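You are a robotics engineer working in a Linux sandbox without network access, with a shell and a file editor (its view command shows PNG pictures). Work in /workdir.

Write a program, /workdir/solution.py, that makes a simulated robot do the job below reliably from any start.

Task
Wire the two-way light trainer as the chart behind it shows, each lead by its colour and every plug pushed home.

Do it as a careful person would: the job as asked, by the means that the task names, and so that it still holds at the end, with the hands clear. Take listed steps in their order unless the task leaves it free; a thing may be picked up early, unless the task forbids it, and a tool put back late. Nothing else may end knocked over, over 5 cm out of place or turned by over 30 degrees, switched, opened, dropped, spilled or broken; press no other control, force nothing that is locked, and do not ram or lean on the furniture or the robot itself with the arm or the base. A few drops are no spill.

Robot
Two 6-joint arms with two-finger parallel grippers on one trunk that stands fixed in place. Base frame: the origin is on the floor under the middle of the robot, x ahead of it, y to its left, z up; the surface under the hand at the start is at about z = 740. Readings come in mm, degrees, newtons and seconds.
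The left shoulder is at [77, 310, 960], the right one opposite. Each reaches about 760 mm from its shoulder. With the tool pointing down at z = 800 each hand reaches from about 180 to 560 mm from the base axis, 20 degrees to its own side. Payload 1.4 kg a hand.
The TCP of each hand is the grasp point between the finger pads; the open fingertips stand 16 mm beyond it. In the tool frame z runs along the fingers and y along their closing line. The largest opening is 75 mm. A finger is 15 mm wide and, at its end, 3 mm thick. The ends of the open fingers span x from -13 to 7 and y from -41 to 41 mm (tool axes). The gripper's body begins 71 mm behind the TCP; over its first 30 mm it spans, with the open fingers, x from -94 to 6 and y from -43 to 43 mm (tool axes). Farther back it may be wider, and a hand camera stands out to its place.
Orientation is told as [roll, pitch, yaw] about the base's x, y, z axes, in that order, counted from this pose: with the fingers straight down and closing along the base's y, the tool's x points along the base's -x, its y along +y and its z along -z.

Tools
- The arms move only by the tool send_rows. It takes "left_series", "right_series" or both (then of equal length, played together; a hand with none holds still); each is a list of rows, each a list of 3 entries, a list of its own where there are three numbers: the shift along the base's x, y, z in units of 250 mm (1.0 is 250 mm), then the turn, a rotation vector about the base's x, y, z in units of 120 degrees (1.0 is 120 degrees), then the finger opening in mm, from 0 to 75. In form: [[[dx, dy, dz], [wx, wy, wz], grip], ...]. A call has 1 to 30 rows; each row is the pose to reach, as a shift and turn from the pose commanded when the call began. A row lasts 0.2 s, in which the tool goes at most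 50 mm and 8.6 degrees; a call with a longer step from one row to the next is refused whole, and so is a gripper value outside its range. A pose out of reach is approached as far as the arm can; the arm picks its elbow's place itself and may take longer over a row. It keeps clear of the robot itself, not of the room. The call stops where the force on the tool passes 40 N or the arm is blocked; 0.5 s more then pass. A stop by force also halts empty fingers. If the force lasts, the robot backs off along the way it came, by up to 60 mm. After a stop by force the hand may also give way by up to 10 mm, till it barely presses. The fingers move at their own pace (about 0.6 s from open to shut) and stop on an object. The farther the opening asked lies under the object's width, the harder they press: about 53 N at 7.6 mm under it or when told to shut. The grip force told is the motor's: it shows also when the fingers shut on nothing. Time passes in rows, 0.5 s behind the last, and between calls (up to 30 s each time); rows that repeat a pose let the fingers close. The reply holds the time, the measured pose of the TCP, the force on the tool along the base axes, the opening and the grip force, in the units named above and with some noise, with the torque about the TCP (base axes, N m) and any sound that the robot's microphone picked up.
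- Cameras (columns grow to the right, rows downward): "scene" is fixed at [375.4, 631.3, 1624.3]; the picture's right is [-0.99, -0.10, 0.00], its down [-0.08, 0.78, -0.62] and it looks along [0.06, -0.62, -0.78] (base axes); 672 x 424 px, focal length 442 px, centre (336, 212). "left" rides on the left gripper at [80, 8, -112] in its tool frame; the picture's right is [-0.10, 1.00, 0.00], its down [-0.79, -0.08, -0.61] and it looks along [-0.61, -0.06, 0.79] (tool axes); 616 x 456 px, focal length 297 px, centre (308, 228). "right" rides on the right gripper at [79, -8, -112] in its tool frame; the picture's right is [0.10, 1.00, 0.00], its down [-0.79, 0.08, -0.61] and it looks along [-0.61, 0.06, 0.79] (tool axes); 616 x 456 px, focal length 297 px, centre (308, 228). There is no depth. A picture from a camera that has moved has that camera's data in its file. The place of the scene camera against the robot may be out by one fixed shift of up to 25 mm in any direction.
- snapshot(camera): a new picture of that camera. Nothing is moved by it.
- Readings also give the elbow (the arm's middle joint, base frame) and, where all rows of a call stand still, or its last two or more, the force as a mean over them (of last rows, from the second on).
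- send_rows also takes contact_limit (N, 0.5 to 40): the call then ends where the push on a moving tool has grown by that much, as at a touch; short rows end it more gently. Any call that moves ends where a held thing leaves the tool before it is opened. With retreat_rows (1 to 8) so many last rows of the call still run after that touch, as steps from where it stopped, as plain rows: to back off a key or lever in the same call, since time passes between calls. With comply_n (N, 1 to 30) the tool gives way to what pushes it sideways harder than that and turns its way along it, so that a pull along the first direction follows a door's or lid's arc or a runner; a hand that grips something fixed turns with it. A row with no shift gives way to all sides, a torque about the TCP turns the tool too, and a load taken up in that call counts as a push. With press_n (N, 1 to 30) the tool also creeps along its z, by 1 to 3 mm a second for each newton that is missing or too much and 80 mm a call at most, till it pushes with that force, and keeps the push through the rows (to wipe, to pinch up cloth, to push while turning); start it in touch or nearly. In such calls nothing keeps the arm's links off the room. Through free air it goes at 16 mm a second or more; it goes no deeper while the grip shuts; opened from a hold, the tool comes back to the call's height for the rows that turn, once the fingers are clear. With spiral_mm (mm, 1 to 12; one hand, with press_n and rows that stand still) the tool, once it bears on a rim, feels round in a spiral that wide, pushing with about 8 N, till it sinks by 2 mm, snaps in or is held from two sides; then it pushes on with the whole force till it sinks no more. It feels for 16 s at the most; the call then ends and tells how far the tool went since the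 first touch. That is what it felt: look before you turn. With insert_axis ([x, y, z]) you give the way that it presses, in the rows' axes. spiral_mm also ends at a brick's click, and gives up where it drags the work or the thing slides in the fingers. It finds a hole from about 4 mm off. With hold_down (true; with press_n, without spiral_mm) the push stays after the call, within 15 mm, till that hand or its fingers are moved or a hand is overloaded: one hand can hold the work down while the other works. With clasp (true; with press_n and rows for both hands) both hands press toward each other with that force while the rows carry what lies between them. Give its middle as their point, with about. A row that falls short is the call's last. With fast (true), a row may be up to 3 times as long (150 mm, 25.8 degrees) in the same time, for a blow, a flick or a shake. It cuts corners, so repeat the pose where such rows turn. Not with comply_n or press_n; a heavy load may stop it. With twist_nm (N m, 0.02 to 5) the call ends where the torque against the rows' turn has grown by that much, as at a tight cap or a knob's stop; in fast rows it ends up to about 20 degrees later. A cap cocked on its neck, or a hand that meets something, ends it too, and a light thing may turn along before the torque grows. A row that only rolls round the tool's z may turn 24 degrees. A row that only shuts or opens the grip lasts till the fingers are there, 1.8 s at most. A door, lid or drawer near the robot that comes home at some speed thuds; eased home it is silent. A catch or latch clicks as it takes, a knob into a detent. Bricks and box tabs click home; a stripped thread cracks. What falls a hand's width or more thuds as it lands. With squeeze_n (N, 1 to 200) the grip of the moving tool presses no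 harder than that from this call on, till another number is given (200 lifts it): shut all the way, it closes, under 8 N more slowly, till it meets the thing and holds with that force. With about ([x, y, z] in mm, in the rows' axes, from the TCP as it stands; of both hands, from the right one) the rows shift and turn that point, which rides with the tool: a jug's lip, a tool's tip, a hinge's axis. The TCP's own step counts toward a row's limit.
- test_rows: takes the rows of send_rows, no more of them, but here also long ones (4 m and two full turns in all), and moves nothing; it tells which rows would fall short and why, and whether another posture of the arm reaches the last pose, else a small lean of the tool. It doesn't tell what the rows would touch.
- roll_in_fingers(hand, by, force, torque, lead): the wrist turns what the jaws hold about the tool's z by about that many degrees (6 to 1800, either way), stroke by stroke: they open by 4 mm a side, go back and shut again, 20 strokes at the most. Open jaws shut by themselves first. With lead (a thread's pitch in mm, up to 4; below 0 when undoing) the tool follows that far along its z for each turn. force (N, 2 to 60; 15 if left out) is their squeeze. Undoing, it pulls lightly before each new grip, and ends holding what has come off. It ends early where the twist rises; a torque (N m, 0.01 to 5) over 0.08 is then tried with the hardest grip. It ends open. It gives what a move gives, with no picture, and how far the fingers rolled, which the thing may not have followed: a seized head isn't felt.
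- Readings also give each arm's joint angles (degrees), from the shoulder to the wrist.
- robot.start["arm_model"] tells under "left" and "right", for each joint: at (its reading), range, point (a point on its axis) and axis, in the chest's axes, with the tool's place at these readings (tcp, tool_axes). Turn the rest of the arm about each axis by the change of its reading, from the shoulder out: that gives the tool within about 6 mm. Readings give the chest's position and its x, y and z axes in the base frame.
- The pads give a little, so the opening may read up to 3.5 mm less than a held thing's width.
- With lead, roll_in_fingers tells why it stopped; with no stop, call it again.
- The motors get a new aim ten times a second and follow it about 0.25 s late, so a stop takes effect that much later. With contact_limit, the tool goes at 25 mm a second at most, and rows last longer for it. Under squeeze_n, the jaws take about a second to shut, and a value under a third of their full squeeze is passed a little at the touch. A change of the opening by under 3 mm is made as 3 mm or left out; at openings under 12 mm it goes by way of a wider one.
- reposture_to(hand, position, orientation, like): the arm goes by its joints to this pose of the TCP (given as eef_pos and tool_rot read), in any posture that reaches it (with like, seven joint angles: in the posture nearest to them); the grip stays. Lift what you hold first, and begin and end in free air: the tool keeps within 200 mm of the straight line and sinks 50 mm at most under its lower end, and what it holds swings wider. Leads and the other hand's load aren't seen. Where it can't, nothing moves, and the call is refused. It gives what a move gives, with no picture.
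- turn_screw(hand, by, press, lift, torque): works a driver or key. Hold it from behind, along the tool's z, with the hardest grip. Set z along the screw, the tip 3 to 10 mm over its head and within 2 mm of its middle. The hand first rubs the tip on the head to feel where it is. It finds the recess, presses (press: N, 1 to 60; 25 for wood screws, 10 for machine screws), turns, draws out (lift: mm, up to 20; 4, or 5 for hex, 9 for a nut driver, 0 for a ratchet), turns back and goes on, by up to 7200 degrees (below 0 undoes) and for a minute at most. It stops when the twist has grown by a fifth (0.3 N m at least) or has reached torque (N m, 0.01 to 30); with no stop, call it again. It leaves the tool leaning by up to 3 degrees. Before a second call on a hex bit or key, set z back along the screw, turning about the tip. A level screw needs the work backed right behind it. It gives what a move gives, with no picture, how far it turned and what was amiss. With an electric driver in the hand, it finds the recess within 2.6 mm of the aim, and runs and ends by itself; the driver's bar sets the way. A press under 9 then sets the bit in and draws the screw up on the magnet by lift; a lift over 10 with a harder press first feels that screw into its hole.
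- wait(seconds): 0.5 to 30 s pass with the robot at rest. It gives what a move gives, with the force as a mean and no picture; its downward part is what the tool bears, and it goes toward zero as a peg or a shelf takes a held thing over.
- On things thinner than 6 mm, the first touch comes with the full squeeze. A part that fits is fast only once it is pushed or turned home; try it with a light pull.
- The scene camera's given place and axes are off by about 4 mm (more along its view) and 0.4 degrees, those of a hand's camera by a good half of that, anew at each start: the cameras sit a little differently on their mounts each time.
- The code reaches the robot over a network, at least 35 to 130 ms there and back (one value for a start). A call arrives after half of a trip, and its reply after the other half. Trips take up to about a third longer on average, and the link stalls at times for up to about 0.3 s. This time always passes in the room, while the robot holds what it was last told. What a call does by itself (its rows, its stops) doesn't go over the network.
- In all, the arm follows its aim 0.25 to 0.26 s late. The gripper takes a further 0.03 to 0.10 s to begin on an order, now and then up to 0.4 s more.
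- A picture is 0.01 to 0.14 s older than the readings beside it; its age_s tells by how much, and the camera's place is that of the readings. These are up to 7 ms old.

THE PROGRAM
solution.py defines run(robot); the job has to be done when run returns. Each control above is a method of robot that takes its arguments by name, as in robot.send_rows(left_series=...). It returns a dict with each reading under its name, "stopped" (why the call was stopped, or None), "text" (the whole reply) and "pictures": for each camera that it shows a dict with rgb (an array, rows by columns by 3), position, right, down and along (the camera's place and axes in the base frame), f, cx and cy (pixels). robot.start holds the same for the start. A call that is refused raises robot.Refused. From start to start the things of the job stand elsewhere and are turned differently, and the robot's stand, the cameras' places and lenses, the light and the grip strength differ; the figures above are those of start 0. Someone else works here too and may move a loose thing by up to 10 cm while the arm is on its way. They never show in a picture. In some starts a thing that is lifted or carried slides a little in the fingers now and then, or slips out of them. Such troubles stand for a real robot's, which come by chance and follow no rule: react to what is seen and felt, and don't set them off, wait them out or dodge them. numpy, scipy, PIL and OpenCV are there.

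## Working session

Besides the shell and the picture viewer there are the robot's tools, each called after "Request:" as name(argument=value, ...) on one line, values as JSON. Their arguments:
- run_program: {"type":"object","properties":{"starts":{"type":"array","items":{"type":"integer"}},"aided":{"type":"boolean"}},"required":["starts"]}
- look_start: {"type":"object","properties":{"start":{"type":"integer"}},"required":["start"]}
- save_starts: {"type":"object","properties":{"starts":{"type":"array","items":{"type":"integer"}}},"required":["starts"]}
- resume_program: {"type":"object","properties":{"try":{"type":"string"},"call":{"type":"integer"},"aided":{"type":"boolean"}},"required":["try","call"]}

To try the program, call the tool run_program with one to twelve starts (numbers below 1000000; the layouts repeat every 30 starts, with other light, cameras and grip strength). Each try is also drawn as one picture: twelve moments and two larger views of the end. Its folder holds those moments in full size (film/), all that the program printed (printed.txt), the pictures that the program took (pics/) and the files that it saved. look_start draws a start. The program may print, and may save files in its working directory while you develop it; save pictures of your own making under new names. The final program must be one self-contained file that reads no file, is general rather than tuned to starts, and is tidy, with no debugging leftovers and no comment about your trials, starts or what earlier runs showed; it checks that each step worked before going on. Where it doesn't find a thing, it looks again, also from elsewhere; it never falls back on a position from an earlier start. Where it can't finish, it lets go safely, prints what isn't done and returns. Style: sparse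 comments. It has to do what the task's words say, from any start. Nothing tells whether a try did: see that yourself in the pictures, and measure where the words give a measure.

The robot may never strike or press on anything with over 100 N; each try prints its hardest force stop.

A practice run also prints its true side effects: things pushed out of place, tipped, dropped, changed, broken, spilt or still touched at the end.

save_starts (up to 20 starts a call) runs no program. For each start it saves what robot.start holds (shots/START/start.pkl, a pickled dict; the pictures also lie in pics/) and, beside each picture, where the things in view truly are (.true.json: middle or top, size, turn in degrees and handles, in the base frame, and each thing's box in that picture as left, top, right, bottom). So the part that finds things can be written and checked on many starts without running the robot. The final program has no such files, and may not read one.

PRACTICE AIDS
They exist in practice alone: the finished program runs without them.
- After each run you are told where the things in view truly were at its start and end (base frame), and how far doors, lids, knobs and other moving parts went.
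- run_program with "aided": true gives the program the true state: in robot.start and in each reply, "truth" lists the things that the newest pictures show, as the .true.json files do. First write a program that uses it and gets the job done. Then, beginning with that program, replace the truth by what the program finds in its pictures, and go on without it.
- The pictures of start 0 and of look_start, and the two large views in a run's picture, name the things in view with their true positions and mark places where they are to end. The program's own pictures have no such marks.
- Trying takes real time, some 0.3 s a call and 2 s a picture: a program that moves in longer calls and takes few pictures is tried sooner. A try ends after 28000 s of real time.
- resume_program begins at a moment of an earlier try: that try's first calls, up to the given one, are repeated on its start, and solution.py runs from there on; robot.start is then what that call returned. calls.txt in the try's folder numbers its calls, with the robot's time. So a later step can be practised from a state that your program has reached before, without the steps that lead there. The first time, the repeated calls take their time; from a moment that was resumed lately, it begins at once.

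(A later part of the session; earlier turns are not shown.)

```bash
cd /workdir/dev; ls; cat mk.sh; cat p1_geom.py; cat p2_arm.py
```

```text
an1.py
an10.py
an11.py
an12.py
an13.py
an14.py
an15.py
an2.py
an3.pkl
an3.py
an4.py
an5.py
an6.py
an7.py
an8.py
an9.py
base0.py
face0.py
geo1.pkl
geo1.py
geo2.pkl
geo2.py
kin.py
lib.py
m0.png
m1.png
m2.png
m3.png
mk.sh
mont.py
old
p1_geom.py
p2_arm.py
p3_face.py
p4_plug.py
p5_move.py
t.png
t2.png
t_cal.py
t_ik.py
t_plug.py
t_reach.py
tile.py
trainers.pkl
truth.py
tv0.pkl
x1.py
x2.py
x3.py
x4.py
x5.py
x6.py
x7.py
xhead.py
#!/bin/bash
# usage: mk.sh parts... -> solution.py
cd /workdir/dev; cat "$@" > ../solution.py; python3 -m py_compile ../solution.py && wc -l ../solution.py
"""Wire the two-way light trainer: find each plug, pick it up and push it into its socket."""
import itertools
import pickle, time, traceback  #DBG

import cv2
import numpy as np
from scipy.optimize import least_squares, minimize

TABLE = 740.0
SIDES = ('left', 'right')

# Trainer frame: origin in the middle of the socket row, x into the panel, y left, z up.
SOCKET_HEIGHT = 40.0
GROUP = 126.0
SOCKET_Y = [-((i // 3 - 1.5) * GROUP + (i % 3 - 1) * 36.0) for i in range(12)]
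SOCKET_LABELS = 'PE N L COM 1 2 1 2 COM L N PE'.split()
CHART = {'green': (0, 11), 'blue': (1, 10), 'brown': (2, 3),
         'black': (4, 6), 'grey': (5, 7), 'orange': (8, 9)}
YELLOW_LABEL = np.array([52.0, 189.0, 34.0])

# Plug frame: origin in the middle of the body, x along the pin.
BODY, HALF, PIN, TAIL = 15.0, 6.0, 31.0, 25.0
HOME = 14.3

DOWN = np.diag([-1.0, 1.0, -1.0])
LOG = []  #DBG
def dbg(*a):  #DBG
    with open('dbg.txt', 'a') as f:  #DBG
        print(*[np.round(x, 1).tolist() if isinstance(x, (np.ndarray, float, np.floating)) else x for x in a], file=f)  #DBG


def rot(degrees):
    return cv2.Rodrigues(np.radians(np.asarray(degrees, float)))[0]


def rotvec(R):
    return np.degrees(cv2.Rodrigues(R)[0].ravel())


def about(axis, degrees):
    angle = np.radians(degrees)
    i, j = (axis + 1) % 3, (axis + 2) % 3
    R = np.zeros(np.shape(angle) + (3, 3))
    R[..., axis, axis] = 1
    R[..., i, i] = R[..., j, j] = np.cos(angle)
    R[..., j, i], R[..., i, j] = np.sin(angle), -np.sin(angle)
    return R


def rot_z(degrees):
    return about(2, degrees)


def wrap(degrees):
    return (degrees + 180.0) % 360.0 - 180.0


def heading(v):
    return np.degrees(np.arctan2(v[..., 1], v[..., 0]))


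def norm(v):
    return np.linalg.norm(v, axis=-1)


def ramp(x, zero, one):
    return np.clip((x - zero) / (one - zero), 0, 1)


def blur(image, sigma):
    return cv2.GaussianBlur(image, (0, 0), sigma)


def corners(xs, ys, zs):
    return np.array(list(itertools.product(xs, ys, zs)), float)


def hand_rotation(yaw, tilt=0.0, roll=0.0):
    """Fingers down, leaning forward by tilt and rolled about the forward direction."""
    return rot_z(yaw) @ about(0, roll) @ about(1, -tilt) @ DOWN


class Pose:
    """One rigid pose, or an array of them."""

    def __init__(self, p, R=np.eye(3)):
        self.p, self.R = np.array(p, float), R

    def __matmul__(self, other):
        return Pose((self.R @ other.p[..., None])[..., 0] + self.p, self.R @ other.R)

    def __call__(self, points):
        return np.asarray(points) @ self.R.swapaxes(-1, -2) + (self.p if self.p.ndim == 1 else self.p[..., None, :])

    def __getitem__(self, index):
        return Pose(self.p[index], self.R[index])

    def inv(self):
        back = self.R.swapaxes(-1, -2)
        return Pose(-(back @ self.p[..., None])[..., 0], back)

    def moved(self, shift):
        return Pose(self.p + shift, self.R)

    @property
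    def yaw(self):
        return heading(self.R[..., 0])


class Camera:
    """A pinhole camera; its pose is given in the frame of the points it projects."""

    def __init__(self, pose, f, centre):
        self.pose, self.f, self.centre = pose, f, np.array(centre, float)

    def at(self, pose):
        return Camera(pose, self.f, self.centre)

    def seen_from(self, frame):
        return self.at(frame.inv() @ self.pose)

    def project(self, points):
        q = (points - self.pose.p) @ self.pose.R
        return q[..., :2] / np.maximum(q[..., 2:], 5.0) * self.f + self.centre

    def ray(self, pixels):
        d = (np.asarray(pixels, float) - self.centre) / self.f
        return np.concatenate([d, np.ones_like(d[..., :1])], -1) @ self.pose.R.T

    def on_level(self, pixels, z):
        d = self.ray(pixels)
        return self.pose.p + d * (z - self.pose.p[2]) / np.minimum(d[..., 2:], -1e-3)

    def sample(self, images, points):
        uv = self.project(points).astype(np.float32)
        return [cv2.remap(im, uv[..., 0], uv[..., 1], cv2.INTER_LINEAR) for im in images]

    def silhouette(self, solids, shape, grow=0):
        mask = np.zeros(shape[:2], np.uint8)
        for solid in solids:
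            if ((solid - self.pose.p) @ self.pose.R[:, 2]).max() > 5:
                hull = cv2.convexHull(self.project(solid).round().astype(np.int32))
                cv2.fillConvexPoly(mask, hull, 1)
        return cv2.dilate(mask, np.ones((2 * grow + 1,) * 2, np.uint8)).astype(np.float32)


def stated_camera(picture):
    axes = np.array([picture['right'], picture['down'], picture['along']], float).T
    u, _, vt = np.linalg.svd(axes)
    return Camera(Pose(picture['position'], u @ vt), picture['f'],
                  (picture['cx'] - 0.5, picture['cy'] - 0.5))


FINGER = np.array([[8, 0, 16], [8, 3, 16], [-4, 0, 16], [-4, 3, 16], [8, 7, -8], [-20, 0, -8],
                   [-20, 7, -8], [8, 27, -52], [8, 26, -66], [8, 0, -66], [-52, 0, -52],
                   [-52, 27, -52], [-94, 27, -66], [-94, 0, -66]], float)
FINGER_APEX = np.array([8.5, 1.2, 12.5])
JOINTS = [0, 1, 3, 4, 5, 6]
STICTION = np.array([0.45, 0.9, 0.9, 0.65, 0.55, 0.55])
STIFFNESS = np.array([80.0, 80.0, 80.0, 12.0, 11.0, 11.0])


def gripper_solids(opening):
    solids = [part * [1, s, 1] + [0, s * opening / 2, 0]
              for s in (1, -1) for part in (FINGER[:7], FINGER[4:])]
    return solids + [corners((8, -94), (-46, 46), (-64, -100))]


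class Setback(Exception):
    """A step did not work and has to be begun again."""


class Arm:
    """Kinematics of one arm, with the errors between its readings and its true pose."""

    def __init__(self, start, side):
        model, chest = start['arm_model'][side], np.array(start['chest position'], float)
        self.side, self.sign = side, 1 if side == 'left' else -1
        self.q0 = np.array(model['at'], float)[JOINTS]
        self.limits = np.array(model['range'], float)[JOINTS]
        self.points = np.array(model['point'], float)[JOINTS] + chest
        axes = np.array(model['axis'], float)[JOINTS]
        self.axes = axes / np.linalg.norm(axes, axis=1)[:, None]
        self.tool0 = Pose(np.array(model['tcp']) + chest, rot(rotvec(np.array(model['tool_axes']).T)))
        self.base = self.points[0]
        self.measure_links()
        self.q = self.q0.copy()
        self.read(start)
        self.cmd, self.aim = self.q.copy(), self.fk(self.q)
        self.grip = 75.0
        self.lens = stated_camera(start['pictures'][side])
        self.stated_mount = self.fk(self.q).inv() @ self.lens.pose
        self.mount_shift = np.zeros(3)
        # Six joint offsets, sag of shoulder and elbow with reach, turn of the camera on its mount.
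        self.errors = np.zeros(11)

    def measure_links(self):
        tool, _, points = self.chain(np.array([0.0, 0, 90, 90, 90, 0]))
        wrist = np.r_[points[5, :2], points[4, 2]]
        self.wrist, self.drop = tool.inv()(wrist), points[3, 2] - wrist[2]
        self.shoulder = (points[1] - self.base)[[2, 0]]
        self.links = np.diff(points[1:4, [2, 0]], axis=0)

    def read(self, reply):
        roll, pitch, yaw = reply[self.side + '_tool_rot']
        R = rot_z(yaw) @ about(1, pitch) @ about(0, roll) @ DOWN
        self.q = self.joints_of(Pose(reply[self.side + '_eef_pos'], R),
                                np.array(reply[self.side + '_joint angles'], float)[JOINTS])
        self.opening = reply[self.side + '_opening']
        self.force = np.array(reply[self.side + '_ft_force'], float)

    def joints_of(self, pose, near):
        q = self.ik(pose, near)
        return near if q is None else q

    def chain(self, q):
        R, t, axes, points = np.eye(3), np.zeros(3), [], []
        for axis, point, angle in zip(self.axes, self.points, q - self.q0):
            axes.append(R @ axis)
            points.append(R @ point + t)
            R = R @ rot(axis * angle)
            t = points[-1] - R @ point
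        return Pose(t, R) @ self.tool0, np.array(axes), np.array(points)

    def fk(self, q):
        return self.chain(q)[0]

    def ik(self, pose, q):
        q = np.array(q, float)
        for _ in range(25):
            tool, axes, points = self.chain(q)
            J = np.vstack([np.radians(np.cross(axes, tool.p - points)).T, axes.T])
            error = np.r_[pose.p - tool.p, rotvec(pose.R @ tool.R.T)]
            if np.abs(error).max() < 0.005:
                return q
            step = np.linalg.solve(J.T @ J + 1e-4 * np.eye(6), J.T @ error)
            q += step * min(1.0, 25.0 / np.abs(step).max())
        return None

    def joint_error(self, q, errors=None):
        e = self.errors if errors is None else errors
        return e[:6] + np.array([0, e[6], e[7], 0, 0, 0]) * (q[..., 1:2] - 30.0) / 30.0

    def tool(self, q=None, errors=None):
        q = self.q if q is None else q
        return self.fk(q + self.joint_error(q, errors))

    def mount(self, errors=None):
        e = self.errors if errors is None else errors
        # Turned about the fingertips, whose place in the picture is known.
        turn, pivot = rot(e[8:]), FINGER_APEX * [1, 0, 1]
        return Pose(pivot - turn @ pivot, turn) @ self.stated_mount.moved(self.mount_shift)

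    def posture(self, pose):
        """Joint readings, in closed form, that put the true tool at each pose."""
        wrist = pose.p + pose.R @ self.wrist - self.base
        azimuth = heading(wrist)
        M = rot_z(-azimuth) @ pose.R @ DOWN
        pitch = np.arctan2(M[..., 0, 2], M[..., 2, 2])
        span = np.stack([wrist[..., 2] + self.drop * np.cos(pitch),
                         norm(wrist[..., :2]) + self.drop * np.sin(pitch)], -1) - self.shoulder
        (a, b), (upper, fore) = norm(self.links), heading(self.links)
        bend = np.arccos(np.clip((norm(span) ** 2 - a * a - b * b) / (2 * a * b), -1, 1))
        q1 = heading(span) - np.degrees(np.arctan2(b * np.sin(bend), a + b * np.cos(bend))) - upper
        q2 = 90 + np.degrees(bend) - (fore - upper)
        q = np.stack([-azimuth, q1, q2, 180 + np.degrees(pitch) - q1 - q2,
                      90 - np.degrees(np.arcsin(np.clip(M[..., 1, 2], -1, 1))),
                      np.degrees(np.arctan2(M[..., 1, 0], M[..., 1, 1]))], -1)
        return q - self.joint_error(q)

    def leeway(self, pose):
        """Degrees left to the nearest joint limit, with the elbow kept bent and the wrist off the trunk."""
        q = self.posture(pose)
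        low, high = np.maximum(self.limits[:, 0] + 2, [-110, -25, 24, -90, 30, -180]), self.limits[:, 1] - 2
        return np.minimum(q - low, np.minimum(high, [110, 110, 150, 90, 150, 180]) - q).min(-1)

    def solve(self, pose):
        q = self.posture(pose)
        if self.leeway(pose) < -1:
            raise Setback('a pose is out of reach')
        q = self.joints_of(pose, q + self.joint_error(q))
        return q - self.joint_error(q)

    def give(self, q, force, point, torque=np.zeros(3)):
        """How far the soft joints must be aimed beyond q to exert a force at a point."""
        _, axes, points = self.chain(q)
        return np.degrees((axes * (np.cross(point - points, force) / 1000 + torque)).sum(1) / STIFFNESS)


class View:
    """One picture of a hand camera."""

    def __init__(self, arm, picture):
        self.arm, self.rgb, self.opening = arm, np.asarray(picture['rgb']), arm.opening
        self.q = arm.joints_of(stated_camera(picture).pose @ arm.stated_mount.inv(), arm.q)
        self.in_hand = arm.lens.at(arm.mount())
        self.free = 1 - self.in_hand.silhouette(gripper_solids(self.opening), self.rgb.shape, 4)
        self.measured = None

    @property
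    def camera(self):
        return self.arm.lens.at(self.measured or self.arm.tool(self.q) @ self.arm.mount())


def fingertip_shift(arm, views):
    """How far the camera sits from its stated place, by the tips of the open fingers."""
    bright = np.max([v.rgb.max(-1) for v in views], 0).astype(np.float32)
    tips = np.array([FINGER_APEX * [1, s, 1] + [0, s * views[0].opening / 2, 0] for s in (-1, 1)])
    found = []
    for u, v in arm.lens.at(arm.stated_mount).project(tips):
        patch = cv2.resize(cv2.getRectSubPix(bright, (41, 51), (u, v + 5)), None, fx=4, fy=4,
                           interpolation=cv2.INTER_CUBIC)
        dark = patch < (np.percentile(patch, 4) + np.percentile(patch[:120], 60)) / 2
        _, labels, stats, _ = cv2.connectedComponentsWithStats(dark.astype(np.uint8))
        rows, cols = np.nonzero(labels == 1 + stats[1:, 4].argmax())
        band = cols[(rows > rows.min() + 8) & (rows < rows.min() + 24)]
        if not 3 < len(band) / 60 < 11:
            return None
        found.append([u - 20.4 + band.mean() / 4, v - 20.4 + rows.min() / 4])
    fit = least_squares(lambda d: (arm.lens.at(arm.stated_mount.moved(d)).project(tips) - found).ravel(),
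                        np.zeros(3))
    return fit.x if np.abs(fit.fun).max() < 1.0 and norm(fit.x) < 12 else None
```

```bash
cd /workdir/dev; cat p3_face.py; cat p4_plug.py; cat p5_move.py
```

```text
def arc(x, z, a, b, start, end):
    t = np.radians(np.linspace(start, end, 12))
    return list(zip(x + a * np.cos(t), z + b * np.sin(t)))


GLYPHS = {
    'N': [[(-3.8, 15.8), (-3.8, 26.2), (3.8, 15.8), (3.8, 26.2)]],
    'L': [[(-2.8, 26.2), (-2.8, 16), (4, 16)]],
    '1': [[(-2.8, 24.3), (0.4, 26.2), (0.4, 16)], [(-2.9, 16), (3.4, 16)]],
    '2': [arc(0, 23.5, 2.9, 2.8, 170, -35) + [(-3.1, 16.8), (-3.1, 16), (3.3, 16)]],
    'PE': [[(-8.2, 16), (-8.2, 25.5)] + arc(-4.4, 22.9, 2.7, 2.6, 90, -90) + [(-8.2, 20.3)],
           [(8.2, 25.5), (2.1, 25.5), (2.1, 16.2), (8.4, 16.2)], [(2.1, 21), (7.8, 21)]],
    'COM': [arc(-9.4, 21, 3.5, 3.7, 40, 320), arc(-0.6, 21, 3.5, 3.7, 0, 360),
            [(5.7, 17.2), (5.7, 24.8), (9, 17.2), (12.3, 24.8), (12.3, 17.2)]]}
PANEL_Y, PANEL_Z, CELL = 270, 42, 12


def draw_panel(k=8):
    image = np.full((2 * PANEL_Z * k, 2 * PANEL_Y * k), 160, np.uint8)

    def pixel(u, v):
        return int(round((u + PANEL_Y) * k - 0.5)), int(round((PANEL_Z - v) * k - 0.5))

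    cv2.rectangle(image, pixel(-PANEL_Y, PANEL_Z), pixel(PANEL_Y, 34), 240, -1)
    for i, text in enumerate((21, 39, 50, 14)):
        u = (i - 1.5) * GROUP
        cv2.rectangle(image, pixel(u - 60, -19), pixel(u + 60, -35), 50, -1)
        cv2.rectangle(image, pixel(u - text, -23), pixel(u + text, -31.2), 100, -1)
    for u in (-GROUP, 0, GROUP):
        cv2.rectangle(image, pixel(u - 0.5, 34), pixel(u + 0.5, -38), 50, -1)
    for y, label in zip(SOCKET_Y, SOCKET_LABELS):
        for radius, shade in ((8.4, 40), (4.8, 160), (2.7, 45)):
            cv2.circle(image, pixel(-y, 0), round(radius * k), shade, -1)
        for stroke in GLYPHS[label]:
            line = np.array([pixel(u - y, v) for u, v in stroke])
            cv2.polylines(image, [line], False, 35, int(k * (1.5 if label == 'COM' else 1.9)))
    return image.astype(np.float32)


def panel_grid(half_y, half_z, k=1):
    y, z = np.meshgrid(half_y - (np.arange(2 * half_y * k) + 0.5) / k,
                       half_z - (np.arange(2 * half_z * k) + 0.5) / k)
    return np.stack([0 * y, y, z], -1)


def masked_blur(image, mask, sigma):
    return blur(image * mask, sigma) / (blur(mask, sigma) + 1e-3)


def band_pass(image, mask):
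    d = masked_blur(image, mask, 2.5) - masked_blur(image, mask, 9)
    return d / np.sqrt(blur(d * d * mask, 12) + 25) * mask


class PanelLevel:
    """The drawn front panel at k pixels per mm, blurred by sigma mm."""

    def __init__(self, k, sigma, least):
        self.k, self.sigma, self.least, self.points = k, sigma, least, panel_grid(PANEL_Y, PANEL_Z, k)
        small = cv2.resize(draw_panel(), None, fx=k / 8, fy=k / 8, interpolation=cv2.INTER_AREA)
        self.image = blur(small, np.hypot(sigma, 0.45) * k)
        self.gradient = -k * np.stack(np.gradient(self.image)[::-1], -1)
        y, z = self.points[..., 1], self.points[..., 2]
        self.valid = ((np.abs(y) < 252) & (z > -37.5) & (z < 40)).astype(np.float32)

    def cells(self, a):
        n, (h, w) = CELL * self.k, a.shape[:2]
        return a.reshape(h // n, n, w // n, n, -1).transpose(0, 2, 1, 3, 4).reshape(h * w // n ** 2, n * n, -1)


class Panel:
    """Finds a camera's pose in the trainer frame by matching the printed front panel."""

    def __init__(self):
        self.levels = [PanelLevel(1, 2.5, 0.3), PanelLevel(1, 1.2, 0.5), PanelLevel(2, 0.5, 0.6)]
        self.bands = band_pass(self.levels[1].image, self.levels[1].valid)

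    def slide(self, grey, free, camera, reach):
        image, mask = camera.sample([grey, free], panel_grid(PANEL_Y + reach[0], PANEL_Z + reach[1]))
        match = cv2.matchTemplate(band_pass(image, (mask > 0.99).astype(np.float32)), self.bands, cv2.TM_CCORR)
        _, best, _, (col, row) = cv2.minMaxLoc(match)
        return best, camera.at(camera.pose.moved([0, col - reach[0], row - reach[1]]))

    def refine(self, grey, free, camera, schedule):
        """Returns the camera, the matched cells, their share of those in view, and the covariance."""
        prior, total = np.diag([20.0 ** -2] * 3 + [np.radians(3) ** -2] * 3), np.zeros(6)
        for level in (self.levels[i] for i in schedule):
            image, mask = camera.sample([grey, free], level.points)
            mask = (mask > 0.99).astype(np.float32)
            w = level.cells((blur(mask, level.sigma * level.k) > 0.9) * level.valid)
            count = w.sum(1, keepdims=True) + 1e-6
            seen, drawn, gradient = [
                (a - (a * w).sum(1, keepdims=True) / count) * w for a in
                map(level.cells, (masked_blur(image, mask, level.sigma * level.k), level.image, level.gradient))]
            dd, ss = (drawn ** 2).sum((1, 2)) + 1e-6, (seen ** 2).sum((1, 2)) + 1e-6
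            match, gain = (seen * drawn).sum((1, 2)) / np.sqrt(dd * ss), np.sqrt(ss / dd)
            usable = (count.ravel() > 0.4 * w.shape[1]) & (dd > 100 * count.ravel())
            if usable.sum() < 10:
                return camera, 0, 0.0, None
            relative = gain / np.median(gain[usable])
            weight = 6 * (usable & (match > level.least) & (relative > 0.35) & (relative < 2.5)) / (dd * (1.06 - match))
            gradient = gradient - drawn * (gradient * drawn).sum(1, keepdims=True) / dd[:, None, None]
            H = gradient.transpose(0, 2, 1) @ gradient * weight[:, None, None]
            b = (gradient * (drawn - seen / gain[:, None, None])).sum(1) * weight[:, None]
            ray = level.cells(level.points).mean(1) - camera.pose.p
            motion = np.concatenate([np.tile(np.eye(3), (len(ray), 1, 1)),
                                     np.cross(np.eye(3), ray[:, None]).transpose(0, 2, 1)], 2)
            J = motion[:, 1:] - ray[:, 1:, None] / ray[:, :1, None] * motion[:, :1]
            information = (J.transpose(0, 2, 1) @ H @ J).sum(0) + prior
            step = np.linalg.solve(information, np.einsum('cia,ci->a', J, b) - prior @ total)
            total += step
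            camera = camera.at(Pose(camera.pose.p - step[:3], rot(-np.degrees(step[3:])) @ camera.pose.R))
        matched = int((match[usable] > 0.75).sum())
        return camera, matched, matched / usable.sum(), np.linalg.inv(information)

    def locate(self, view, guesses, reach, hidden=()):
        grey = view.rgb[..., :2].min(-1).astype(np.float32)
        free = view.free * (1 - guesses[0].silhouette(hidden, grey.shape, 2))
        starts = sorted((self.slide(grey, free, g, reach) for g in guesses), key=lambda s: -s[0])[:5]
        rough = [self.refine(grey, free, camera, (0, 0, 0, 1, 1)) for _, camera in starts]
        return self.refine(grey, free, max(rough, key=lambda r: r[1])[0], (1, 2, 2, 2))


class Calibration:
    """Fits the trainer's place and the arms' errors to all sightings of the panel."""
    SPREAD = np.array([1.0, 0.7, 0.7, 2.5, 2.5, 2.5, 0.3, 0.3, 0.3, 0.3, 0.3])
    AHEAD = np.array([0.0, 0.0, 180.0])

    def __init__(self, arms):
        self.arms, self.sightings = arms, []
        self.place = np.array([0.0, 0.0, TABLE + SOCKET_HEIGHT, 0.0])

    @property
    def trainer(self):
        return Pose(self.place[:3], rot_z(self.place[3]))

    def add(self, view, camera, covariance):
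        G = np.diag([1.0] * 3 + [np.degrees(1)] * 3)
        G[:3, 3:] = np.cross(np.eye(3), camera.pose.R @ self.AHEAD).T
        spread = 9 * G @ covariance @ G.T + np.diag([0.8 ** 2] * 3 + [0.25 ** 2] * 3)
        self.sightings.append((view.arm, view.q, camera.pose, np.linalg.cholesky(np.linalg.inv(spread)).T))
        self.fit()

    def misfit(self, sighting, place, errors):
        arm, q, seen, whiten = sighting
        camera = Pose(place[:3], rot_z(place[3])).inv() @ arm.tool(q, errors) @ arm.mount(errors)
        return whiten @ np.r_[seen(self.AHEAD) - camera(self.AHEAD), rotvec(seen.R @ camera.R.T)]

    def fit(self):
        x = np.concatenate([self.place] + [arm.errors for arm in self.arms])
        spread = np.r_[1e3, 1e3, 1.5, 1e2, self.SPREAD, self.SPREAD]
        mean = np.r_[self.place[:2], TABLE + SOCKET_HEIGHT, self.place[3], np.zeros(22)]
        rows = []
        for sighting in self.sightings[:12] + self.sightings[12:][-28:]:
            index = np.r_[:4, np.arange(11) + 4 + 11 * self.arms.index(sighting[0])]
            r = self.misfit(sighting, x[:4], x[index[4:]])
            J = np.zeros((6, len(x)))
            for i, y in zip(index, x[index] + 0.05 * np.eye(15)):
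                J[:, i] = (self.misfit(sighting, y[:4], y[4:]) - r) / 0.05
            rows.append((r, J))
        step = np.zeros(len(x))
        for i in range(5):
            A, b = np.diag(spread ** -2.0), (mean - x) / spread ** 2
            for r, J in rows:
                weight = 1 / (1 + norm(r + J @ step) ** 2 / 16) if i else 1.0
                A, b = A + weight * J.T @ J, b - weight * J.T @ r
            step = np.linalg.solve(A, b)
        x = x + step
        self.place = x[:4]
        for i, arm in enumerate(self.arms):
            arm.errors = x[4 + 11 * i:15 + 11 * i]


def ring(x, radius):
    t = np.radians(np.arange(0, 360, 45))
    return np.stack([0 * t + x, radius * np.cos(t), radius * np.sin(t)], -1)


PLUG_BODY = np.vstack([corners((-BODY, BODY), (-HALF, HALF), (1 - HALF, HALF - 1)),
                       corners((-BODY, BODY), (1 - HALF, HALF - 1), (-HALF, HALF))])
PLUG_TAIL = np.vstack([ring(-BODY, 4.3), ring(-TAIL, 2.7)])
PLUG_PIN = np.vstack([ring(BODY, 2.0), ring(PIN, 2.0)])
TRAINER_SOLIDS = [corners((-2, 102), (-271, 271), (-40, 36)), corners((12, 92), (-225, 105), (34, 50)),
                  corners((25, 80), (-215, -163), (34, 72))]


def colour_features(rgb, free=1.0):
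    """Log ratios red/green and blue/green and log brightness, with the wood as reference."""
    image = rgb.astype(np.float32)
    r, g, b = np.moveaxis(image + 1, -1, 0)
    wood = (r > 1.08 * g) & (r < 1.5 * g) & (b < 0.75 * g) & (b > 0.42 * g) & (g > 70) & (free > 0)
    if wood.sum() > 500:
        image = image * (np.float32([205, 165, 100]) / np.median(image[wood], 0))
    r, g, b = np.moveaxis(np.log(blur(image, 0.6) + 10), -1, 0)
    return r - g, b - g, (r + g + b) / 3


def colour_map(features, colour):
    red, blue, light = features
    tests = {
        'blue': lambda: [ramp(blue - red, -0.1, 0.45), ramp(blue, -0.1, 0.1)],
        'green': lambda: [ramp(red, -0.05, -0.4), ramp(blue, -0.1, -0.35)],
        'orange': lambda: [ramp(red, 0.33, 0.52), ramp(blue + 0.5 * light, 1.85, 1.65) + ramp(light, 4.45, 4.65)],
        'brown': lambda: [ramp(red + 0.25 * blue, 0.14, 0.26), ramp(light, 4.85, 4.5), ramp(blue, -0.95, -0.75)],
        'grey': lambda: [ramp(blue - red, -0.55, -0.3), ramp(blue - red, 0.3, 0.1), ramp(red, -0.2, -0.08),
                         ramp(light, 4.1, 4.4)],
        'black': lambda: [ramp(light, 4.7, 4.3), ramp(red, 0.36, 0.24), ramp(red, -0.25, -0.1), ramp(blue, 0.3, 0.1)],
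        'wood': lambda: [ramp(red, 0.08, 0.14), ramp(red, 0.45, 0.36), ramp(blue, -0.28, -0.38), ramp(light, 4.2, 4.5)],
        'yellow': lambda: [ramp(blue, -0.85, -1.05), ramp(red, 0.42, 0.34), ramp(red, 0.0, 0.08), ramp(light, 4.3, 4.5)],
    }
    return np.min(tests[colour](), 0).astype(np.float32)


def yellow_labels(rgb, camera):
    """Trainer poses suggested by its yellow supply label."""
    mask = colour_map(colour_features(rgb), 'yellow') > 0.5
    mask = cv2.morphologyEx(mask.astype(np.uint8), cv2.MORPH_CLOSE, np.ones((3, 3), np.uint8))
    found = []
    for contour in cv2.findContours(mask, cv2.RETR_EXTERNAL, cv2.CHAIN_APPROX_NONE)[0]:
        if len(contour) > 30:
            outline = camera.on_level(contour[:, 0], TABLE + SOCKET_HEIGHT + YELLOW_LABEL[2])[:, :2].astype(np.float32)
            centre, size, angle = cv2.minAreaRect(outline)
            if 50 < min(size) and max(size) < 110 and cv2.contourArea(outline) > 0.7 * size[0] * size[1]:
                yaw = (angle + 45) % 90 - 45
                place = np.r_[centre, TABLE + SOCKET_HEIGHT] - rot_z(yaw) @ (YELLOW_LABEL * [1, 1, 0])
                found.append((abs(min(size) - 72) + abs(max(size) - 80), Pose(place, rot_z(yaw))))
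    return found


def lying(x, y, yaw):
    return Pose([x, y, TABLE + HALF], rot_z(yaw))


class Patch:
    """An enlarged cut-out of some maps, on which solids can be drawn to a fraction of a pixel."""

    def __init__(self, camera, maps, centre, radius):
        depth = max((centre - camera.pose.p) @ camera.pose.R[:, 2], 40.0)
        zoom = 2.5 * depth / camera.f
        size = int(2.5 * 2 * radius)
        self.camera = Camera(camera.pose, camera.f * zoom,
                             (camera.centre - camera.project(centre)) * zoom + size / 2)
        warp = np.c_[np.eye(2) * zoom, self.camera.centre - camera.centre * zoom]
        self.maps = [cv2.warpAffine(m, warp, (size, size)) for m in maps]

    def draw(self, solids, pose):
        mask = np.zeros(self.maps[0].shape, np.uint8)
        for solid in solids:
            hull = cv2.convexHull((self.camera.project(pose(solid)) * 16).astype(np.int32))
            cv2.fillConvexPoly(mask, hull, 255, cv2.LINE_AA, 4)
        return mask.astype(np.float32) / 255


def climb(score, start, steps, evaluations=90):
    simplex = np.vstack([start, start + np.diag(steps)])
    return minimize(lambda x: -score(x), start, method='Nelder-Mead',
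                    options={'initial_simplex': simplex, 'maxfev': evaluations, 'xatol': 0.1, 'fatol': 1e9}).x


class TableScan:
    """Looks for plugs that lie on the table in one picture."""

    def __init__(self, rgb, camera, free, trainer):
        self.camera, self.trainer = camera, trainer
        self.free = free * (1 - camera.silhouette([trainer(s) for s in TRAINER_SOLIDS], rgb.shape, 1))
        self.features = colour_features(rgb, self.free)
        self.wood = colour_map(self.features, 'wood')
        self.other = {c: colour_map(self.features, c) for c in CHART}

    def candidates(self, colour, centre, radius):
        """Peaks of a bar-shaped filter, turned in steps, over the table seen from above."""
        axis = np.arange(-radius, radius + 1, 2.0)
        y, x = np.meshgrid(centre[1] + axis, centre[0] + axis)
        points = np.stack([x, y, 0 * x + TABLE + HALF], -1)
        own, wood, free = self.camera.sample([self.other[colour] * self.free, self.wood * self.free, self.free], points)
        own *= np.linalg.norm(points - self.camera.pose.p, axis=-1) < 3.0 * (self.camera.pose.p[2] - TABLE)
        dy, dx = np.meshgrid(np.arange(-24, 25, 2.0), np.arange(-24, 25, 2.0))
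        responses = []
        for angle in np.radians(np.arange(0, 180, 15)):
            along = np.abs(dx * np.cos(angle) + dy * np.sin(angle))
            across = np.abs(dy * np.cos(angle) - dx * np.sin(angle))
            core, flank = 1.0 * (along < 15) * (across < 5), 1.0 * (along < 15) * (across > 11) * (across < 17)
            responses.append(cv2.filter2D(own, -1, core / core.sum() - 0.7 * flank / flank.sum()))
        best = np.max(responses, 0) * (blur(wood, 10) > 0.15 * blur(free, 10))
        peaks = np.argwhere((best > 0.42) & (best == cv2.dilate(best, np.ones((5, 5), np.uint8))))
        peaks = sorted(map(tuple, peaks), key=lambda rc: -best[rc])[:6]
        return [np.array([x[rc], y[rc], 15.0 * np.argmax([r[rc] for r in responses])]) for rc in peaks]

    def fit(self, colour, start):
        """Fits the plug's outline; returns its score and pose."""
        others = np.max([m for c, m in self.other.items() if c != colour], 0) * (1 - self.other[colour])
        patch = Patch(self.camera, [self.other[colour], others, self.free, self.wood], lying(*start).p, 62)
        own, others, free, wood = patch.maps
        gain = (2 * own - 1 + 0.7 * others) * free
        x = climb(lambda x: (gain * patch.draw([PLUG_BODY, PLUG_TAIL], lying(*x))).sum(), start, [2, 2, 8])
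        pose = lying(*x)
        body = patch.draw([PLUG_BODY], pose)
        margin = cv2.dilate(body, np.ones((19, 19), np.uint8)) - cv2.dilate(body, np.ones((7, 7), np.uint8))

        def share(image, mask, unseen):
            return ((image * mask * free).sum() + 20 * unseen) / ((mask * free).sum() + 20)

        def outside(solid):
            return patch.draw([solid], pose) * (1 - body)

        cord = max(share(own, outside(np.vstack([ring(-TAIL, 1), ring(-TAIL - 16, 1) + [0, s, -1]])), 0.4)
                   for s in range(-8, 9, 2))
        score = (share(own + 0.5 * others, body, 0) - share(own, margin, 0)
                 + 0.4 * (share(own, outside(PLUG_TAIL), 0.4) + cord - 2)
                 - 0.3 * share(own, outside(PLUG_PIN * [1, 1.8, 1.8]), 0.4)
                 - 0.3 * share(own, outside(np.vstack([ring(PIN + 3, 1.5), ring(PIN + 12, 1.5)])), 0.2)
                 - ramp(share(wood, margin, 0), 0.25, 0.0) * 0.5
                 - ramp((body * free).sum() / (body.sum() + 1), 0.85, 0.3))
        return score, pose

    def plugs(self, colour, centre, radius):
        fits = [self.fit(colour, start + [0, 0, flip])
                for start in self.candidates(colour, centre, radius) for flip in (0, 180)]
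        found = []
        for score, pose in sorted(fits, key=lambda f: -f[0]):
            if score > 0.3 and all(norm(pose.p - other.p) > 11 for _, other in found):
                found.append((score, pose))
        return found


def glide(arm, start, goal, step=44.0, turn=7.5):
    """Tool poses from one joint vector to another: a straight line, turning as the joints would."""
    a, b = arm.fk(start), arm.fk(goal)
    count = max(1, int(np.ceil(norm(b.p - a.p) / step)))
    while True:
        poses = [Pose(a.p + (b.p - a.p) * s, arm.fk(start + (goal - start) * s).R)
                 for s in np.linspace(0, 1, count + 1)]
        worst = max(norm(rotvec(u.R @ v.R.T)) for u, v in zip(poses, poses[1:]))
        if worst <= turn:
            return poses[1:]
        count = max(count + 1, int(count * worst / turn))


class Rig:
    """Moves the arms and takes pictures."""
    DITHER = (1.3, -1.1, 0.9, -0.7, 0.5, -0.3, 0.0)

    def __init__(self, robot):
        self.robot = robot
        self.arms = [Arm(robot.start, side) for side in SIDES]
        self.reply = robot.start

    def play(self, paths, **options):
        """Plays lists of tool poses, one for each arm that moves; returns why it stopped, or None."""
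        total, done = max(map(len, paths.values())), 0
        paths = {arm: path + path[-1:] * (total - len(path)) for arm, path in paths.items()}
        while done < total:
            count = min(30, total - done)
            while any(norm(rotvec(pose.R @ arm.aim.R.T)) > 150
                      for arm, path in paths.items() for pose in path[done:done + count]):
                count -= 1
            series = {arm.side + '_series': [[((pose.p - arm.aim.p) / 250).tolist(),
                                              (rotvec(pose.R @ arm.aim.R.T) / 120).tolist(), float(arm.grip)]
                                             for pose in path[done:done + count]] for arm, path in paths.items()}
            self.reply = self.robot.send_rows(**series, **options)
            done += count
            for arm in self.arms:
                arm.read(self.reply)
            LOG.append(('move', {k: v for k, v in self.reply.items() if k != 'pictures'}, options))  #DBG
            if self.reply['stopped']: dbg('STOPPED', self.reply['clock'], self.reply['stopped'])  #DBG
            for arm, path in paths.items():
                arm.aim = path[done - 1]
                if self.reply['stopped'] or 'press_n' in options:
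                    arm.aim = arm.fk(arm.q)
                arm.cmd = arm.joints_of(arm.aim, arm.q)
            if self.reply['stopped']:
                return self.reply['stopped']
        return None

    def route(self, arm, goals, settle=0.0, **pace):
        path, q = [], arm.cmd
        for goal in goals:
            path += glide(arm, q, goal, **pace)
            q = goal
        # A dying swing about the goal lets the joints' friction go.
        return path + ([arm.fk(q + a * settle * STICTION) for a in self.DITHER] if settle else [])

    def move(self, arm, *goals, settle=0.0, step=44.0, **options):
        return self.play({arm: self.route(arm, goals, settle, step=step)}, **options)

    def grip(self, arm, opening, **options):
        arm.grip = opening
        return self.play({arm: [arm.aim]}, **options)

    def look(self, arm):
        reply = self.robot.snapshot(camera=arm.side)
        view = View(arm, reply['pictures'][arm.side])
        view.truth = reply.get('truth')  #DBG
        self.n = getattr(self, 'n', 0) + 1; view.n = self.n  #DBG
        LOG.append(('snap', dict(n=self.n, side=arm.side, picture={**reply['pictures'][arm.side], 'rgb': cv2.imencode('.png', view.rgb)[1]}, truth=view.truth, opening=arm.opening, errors=arm.errors.copy(), shift=arm.mount_shift.copy(), q=view.q), {}))  #DBG
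        return view
```

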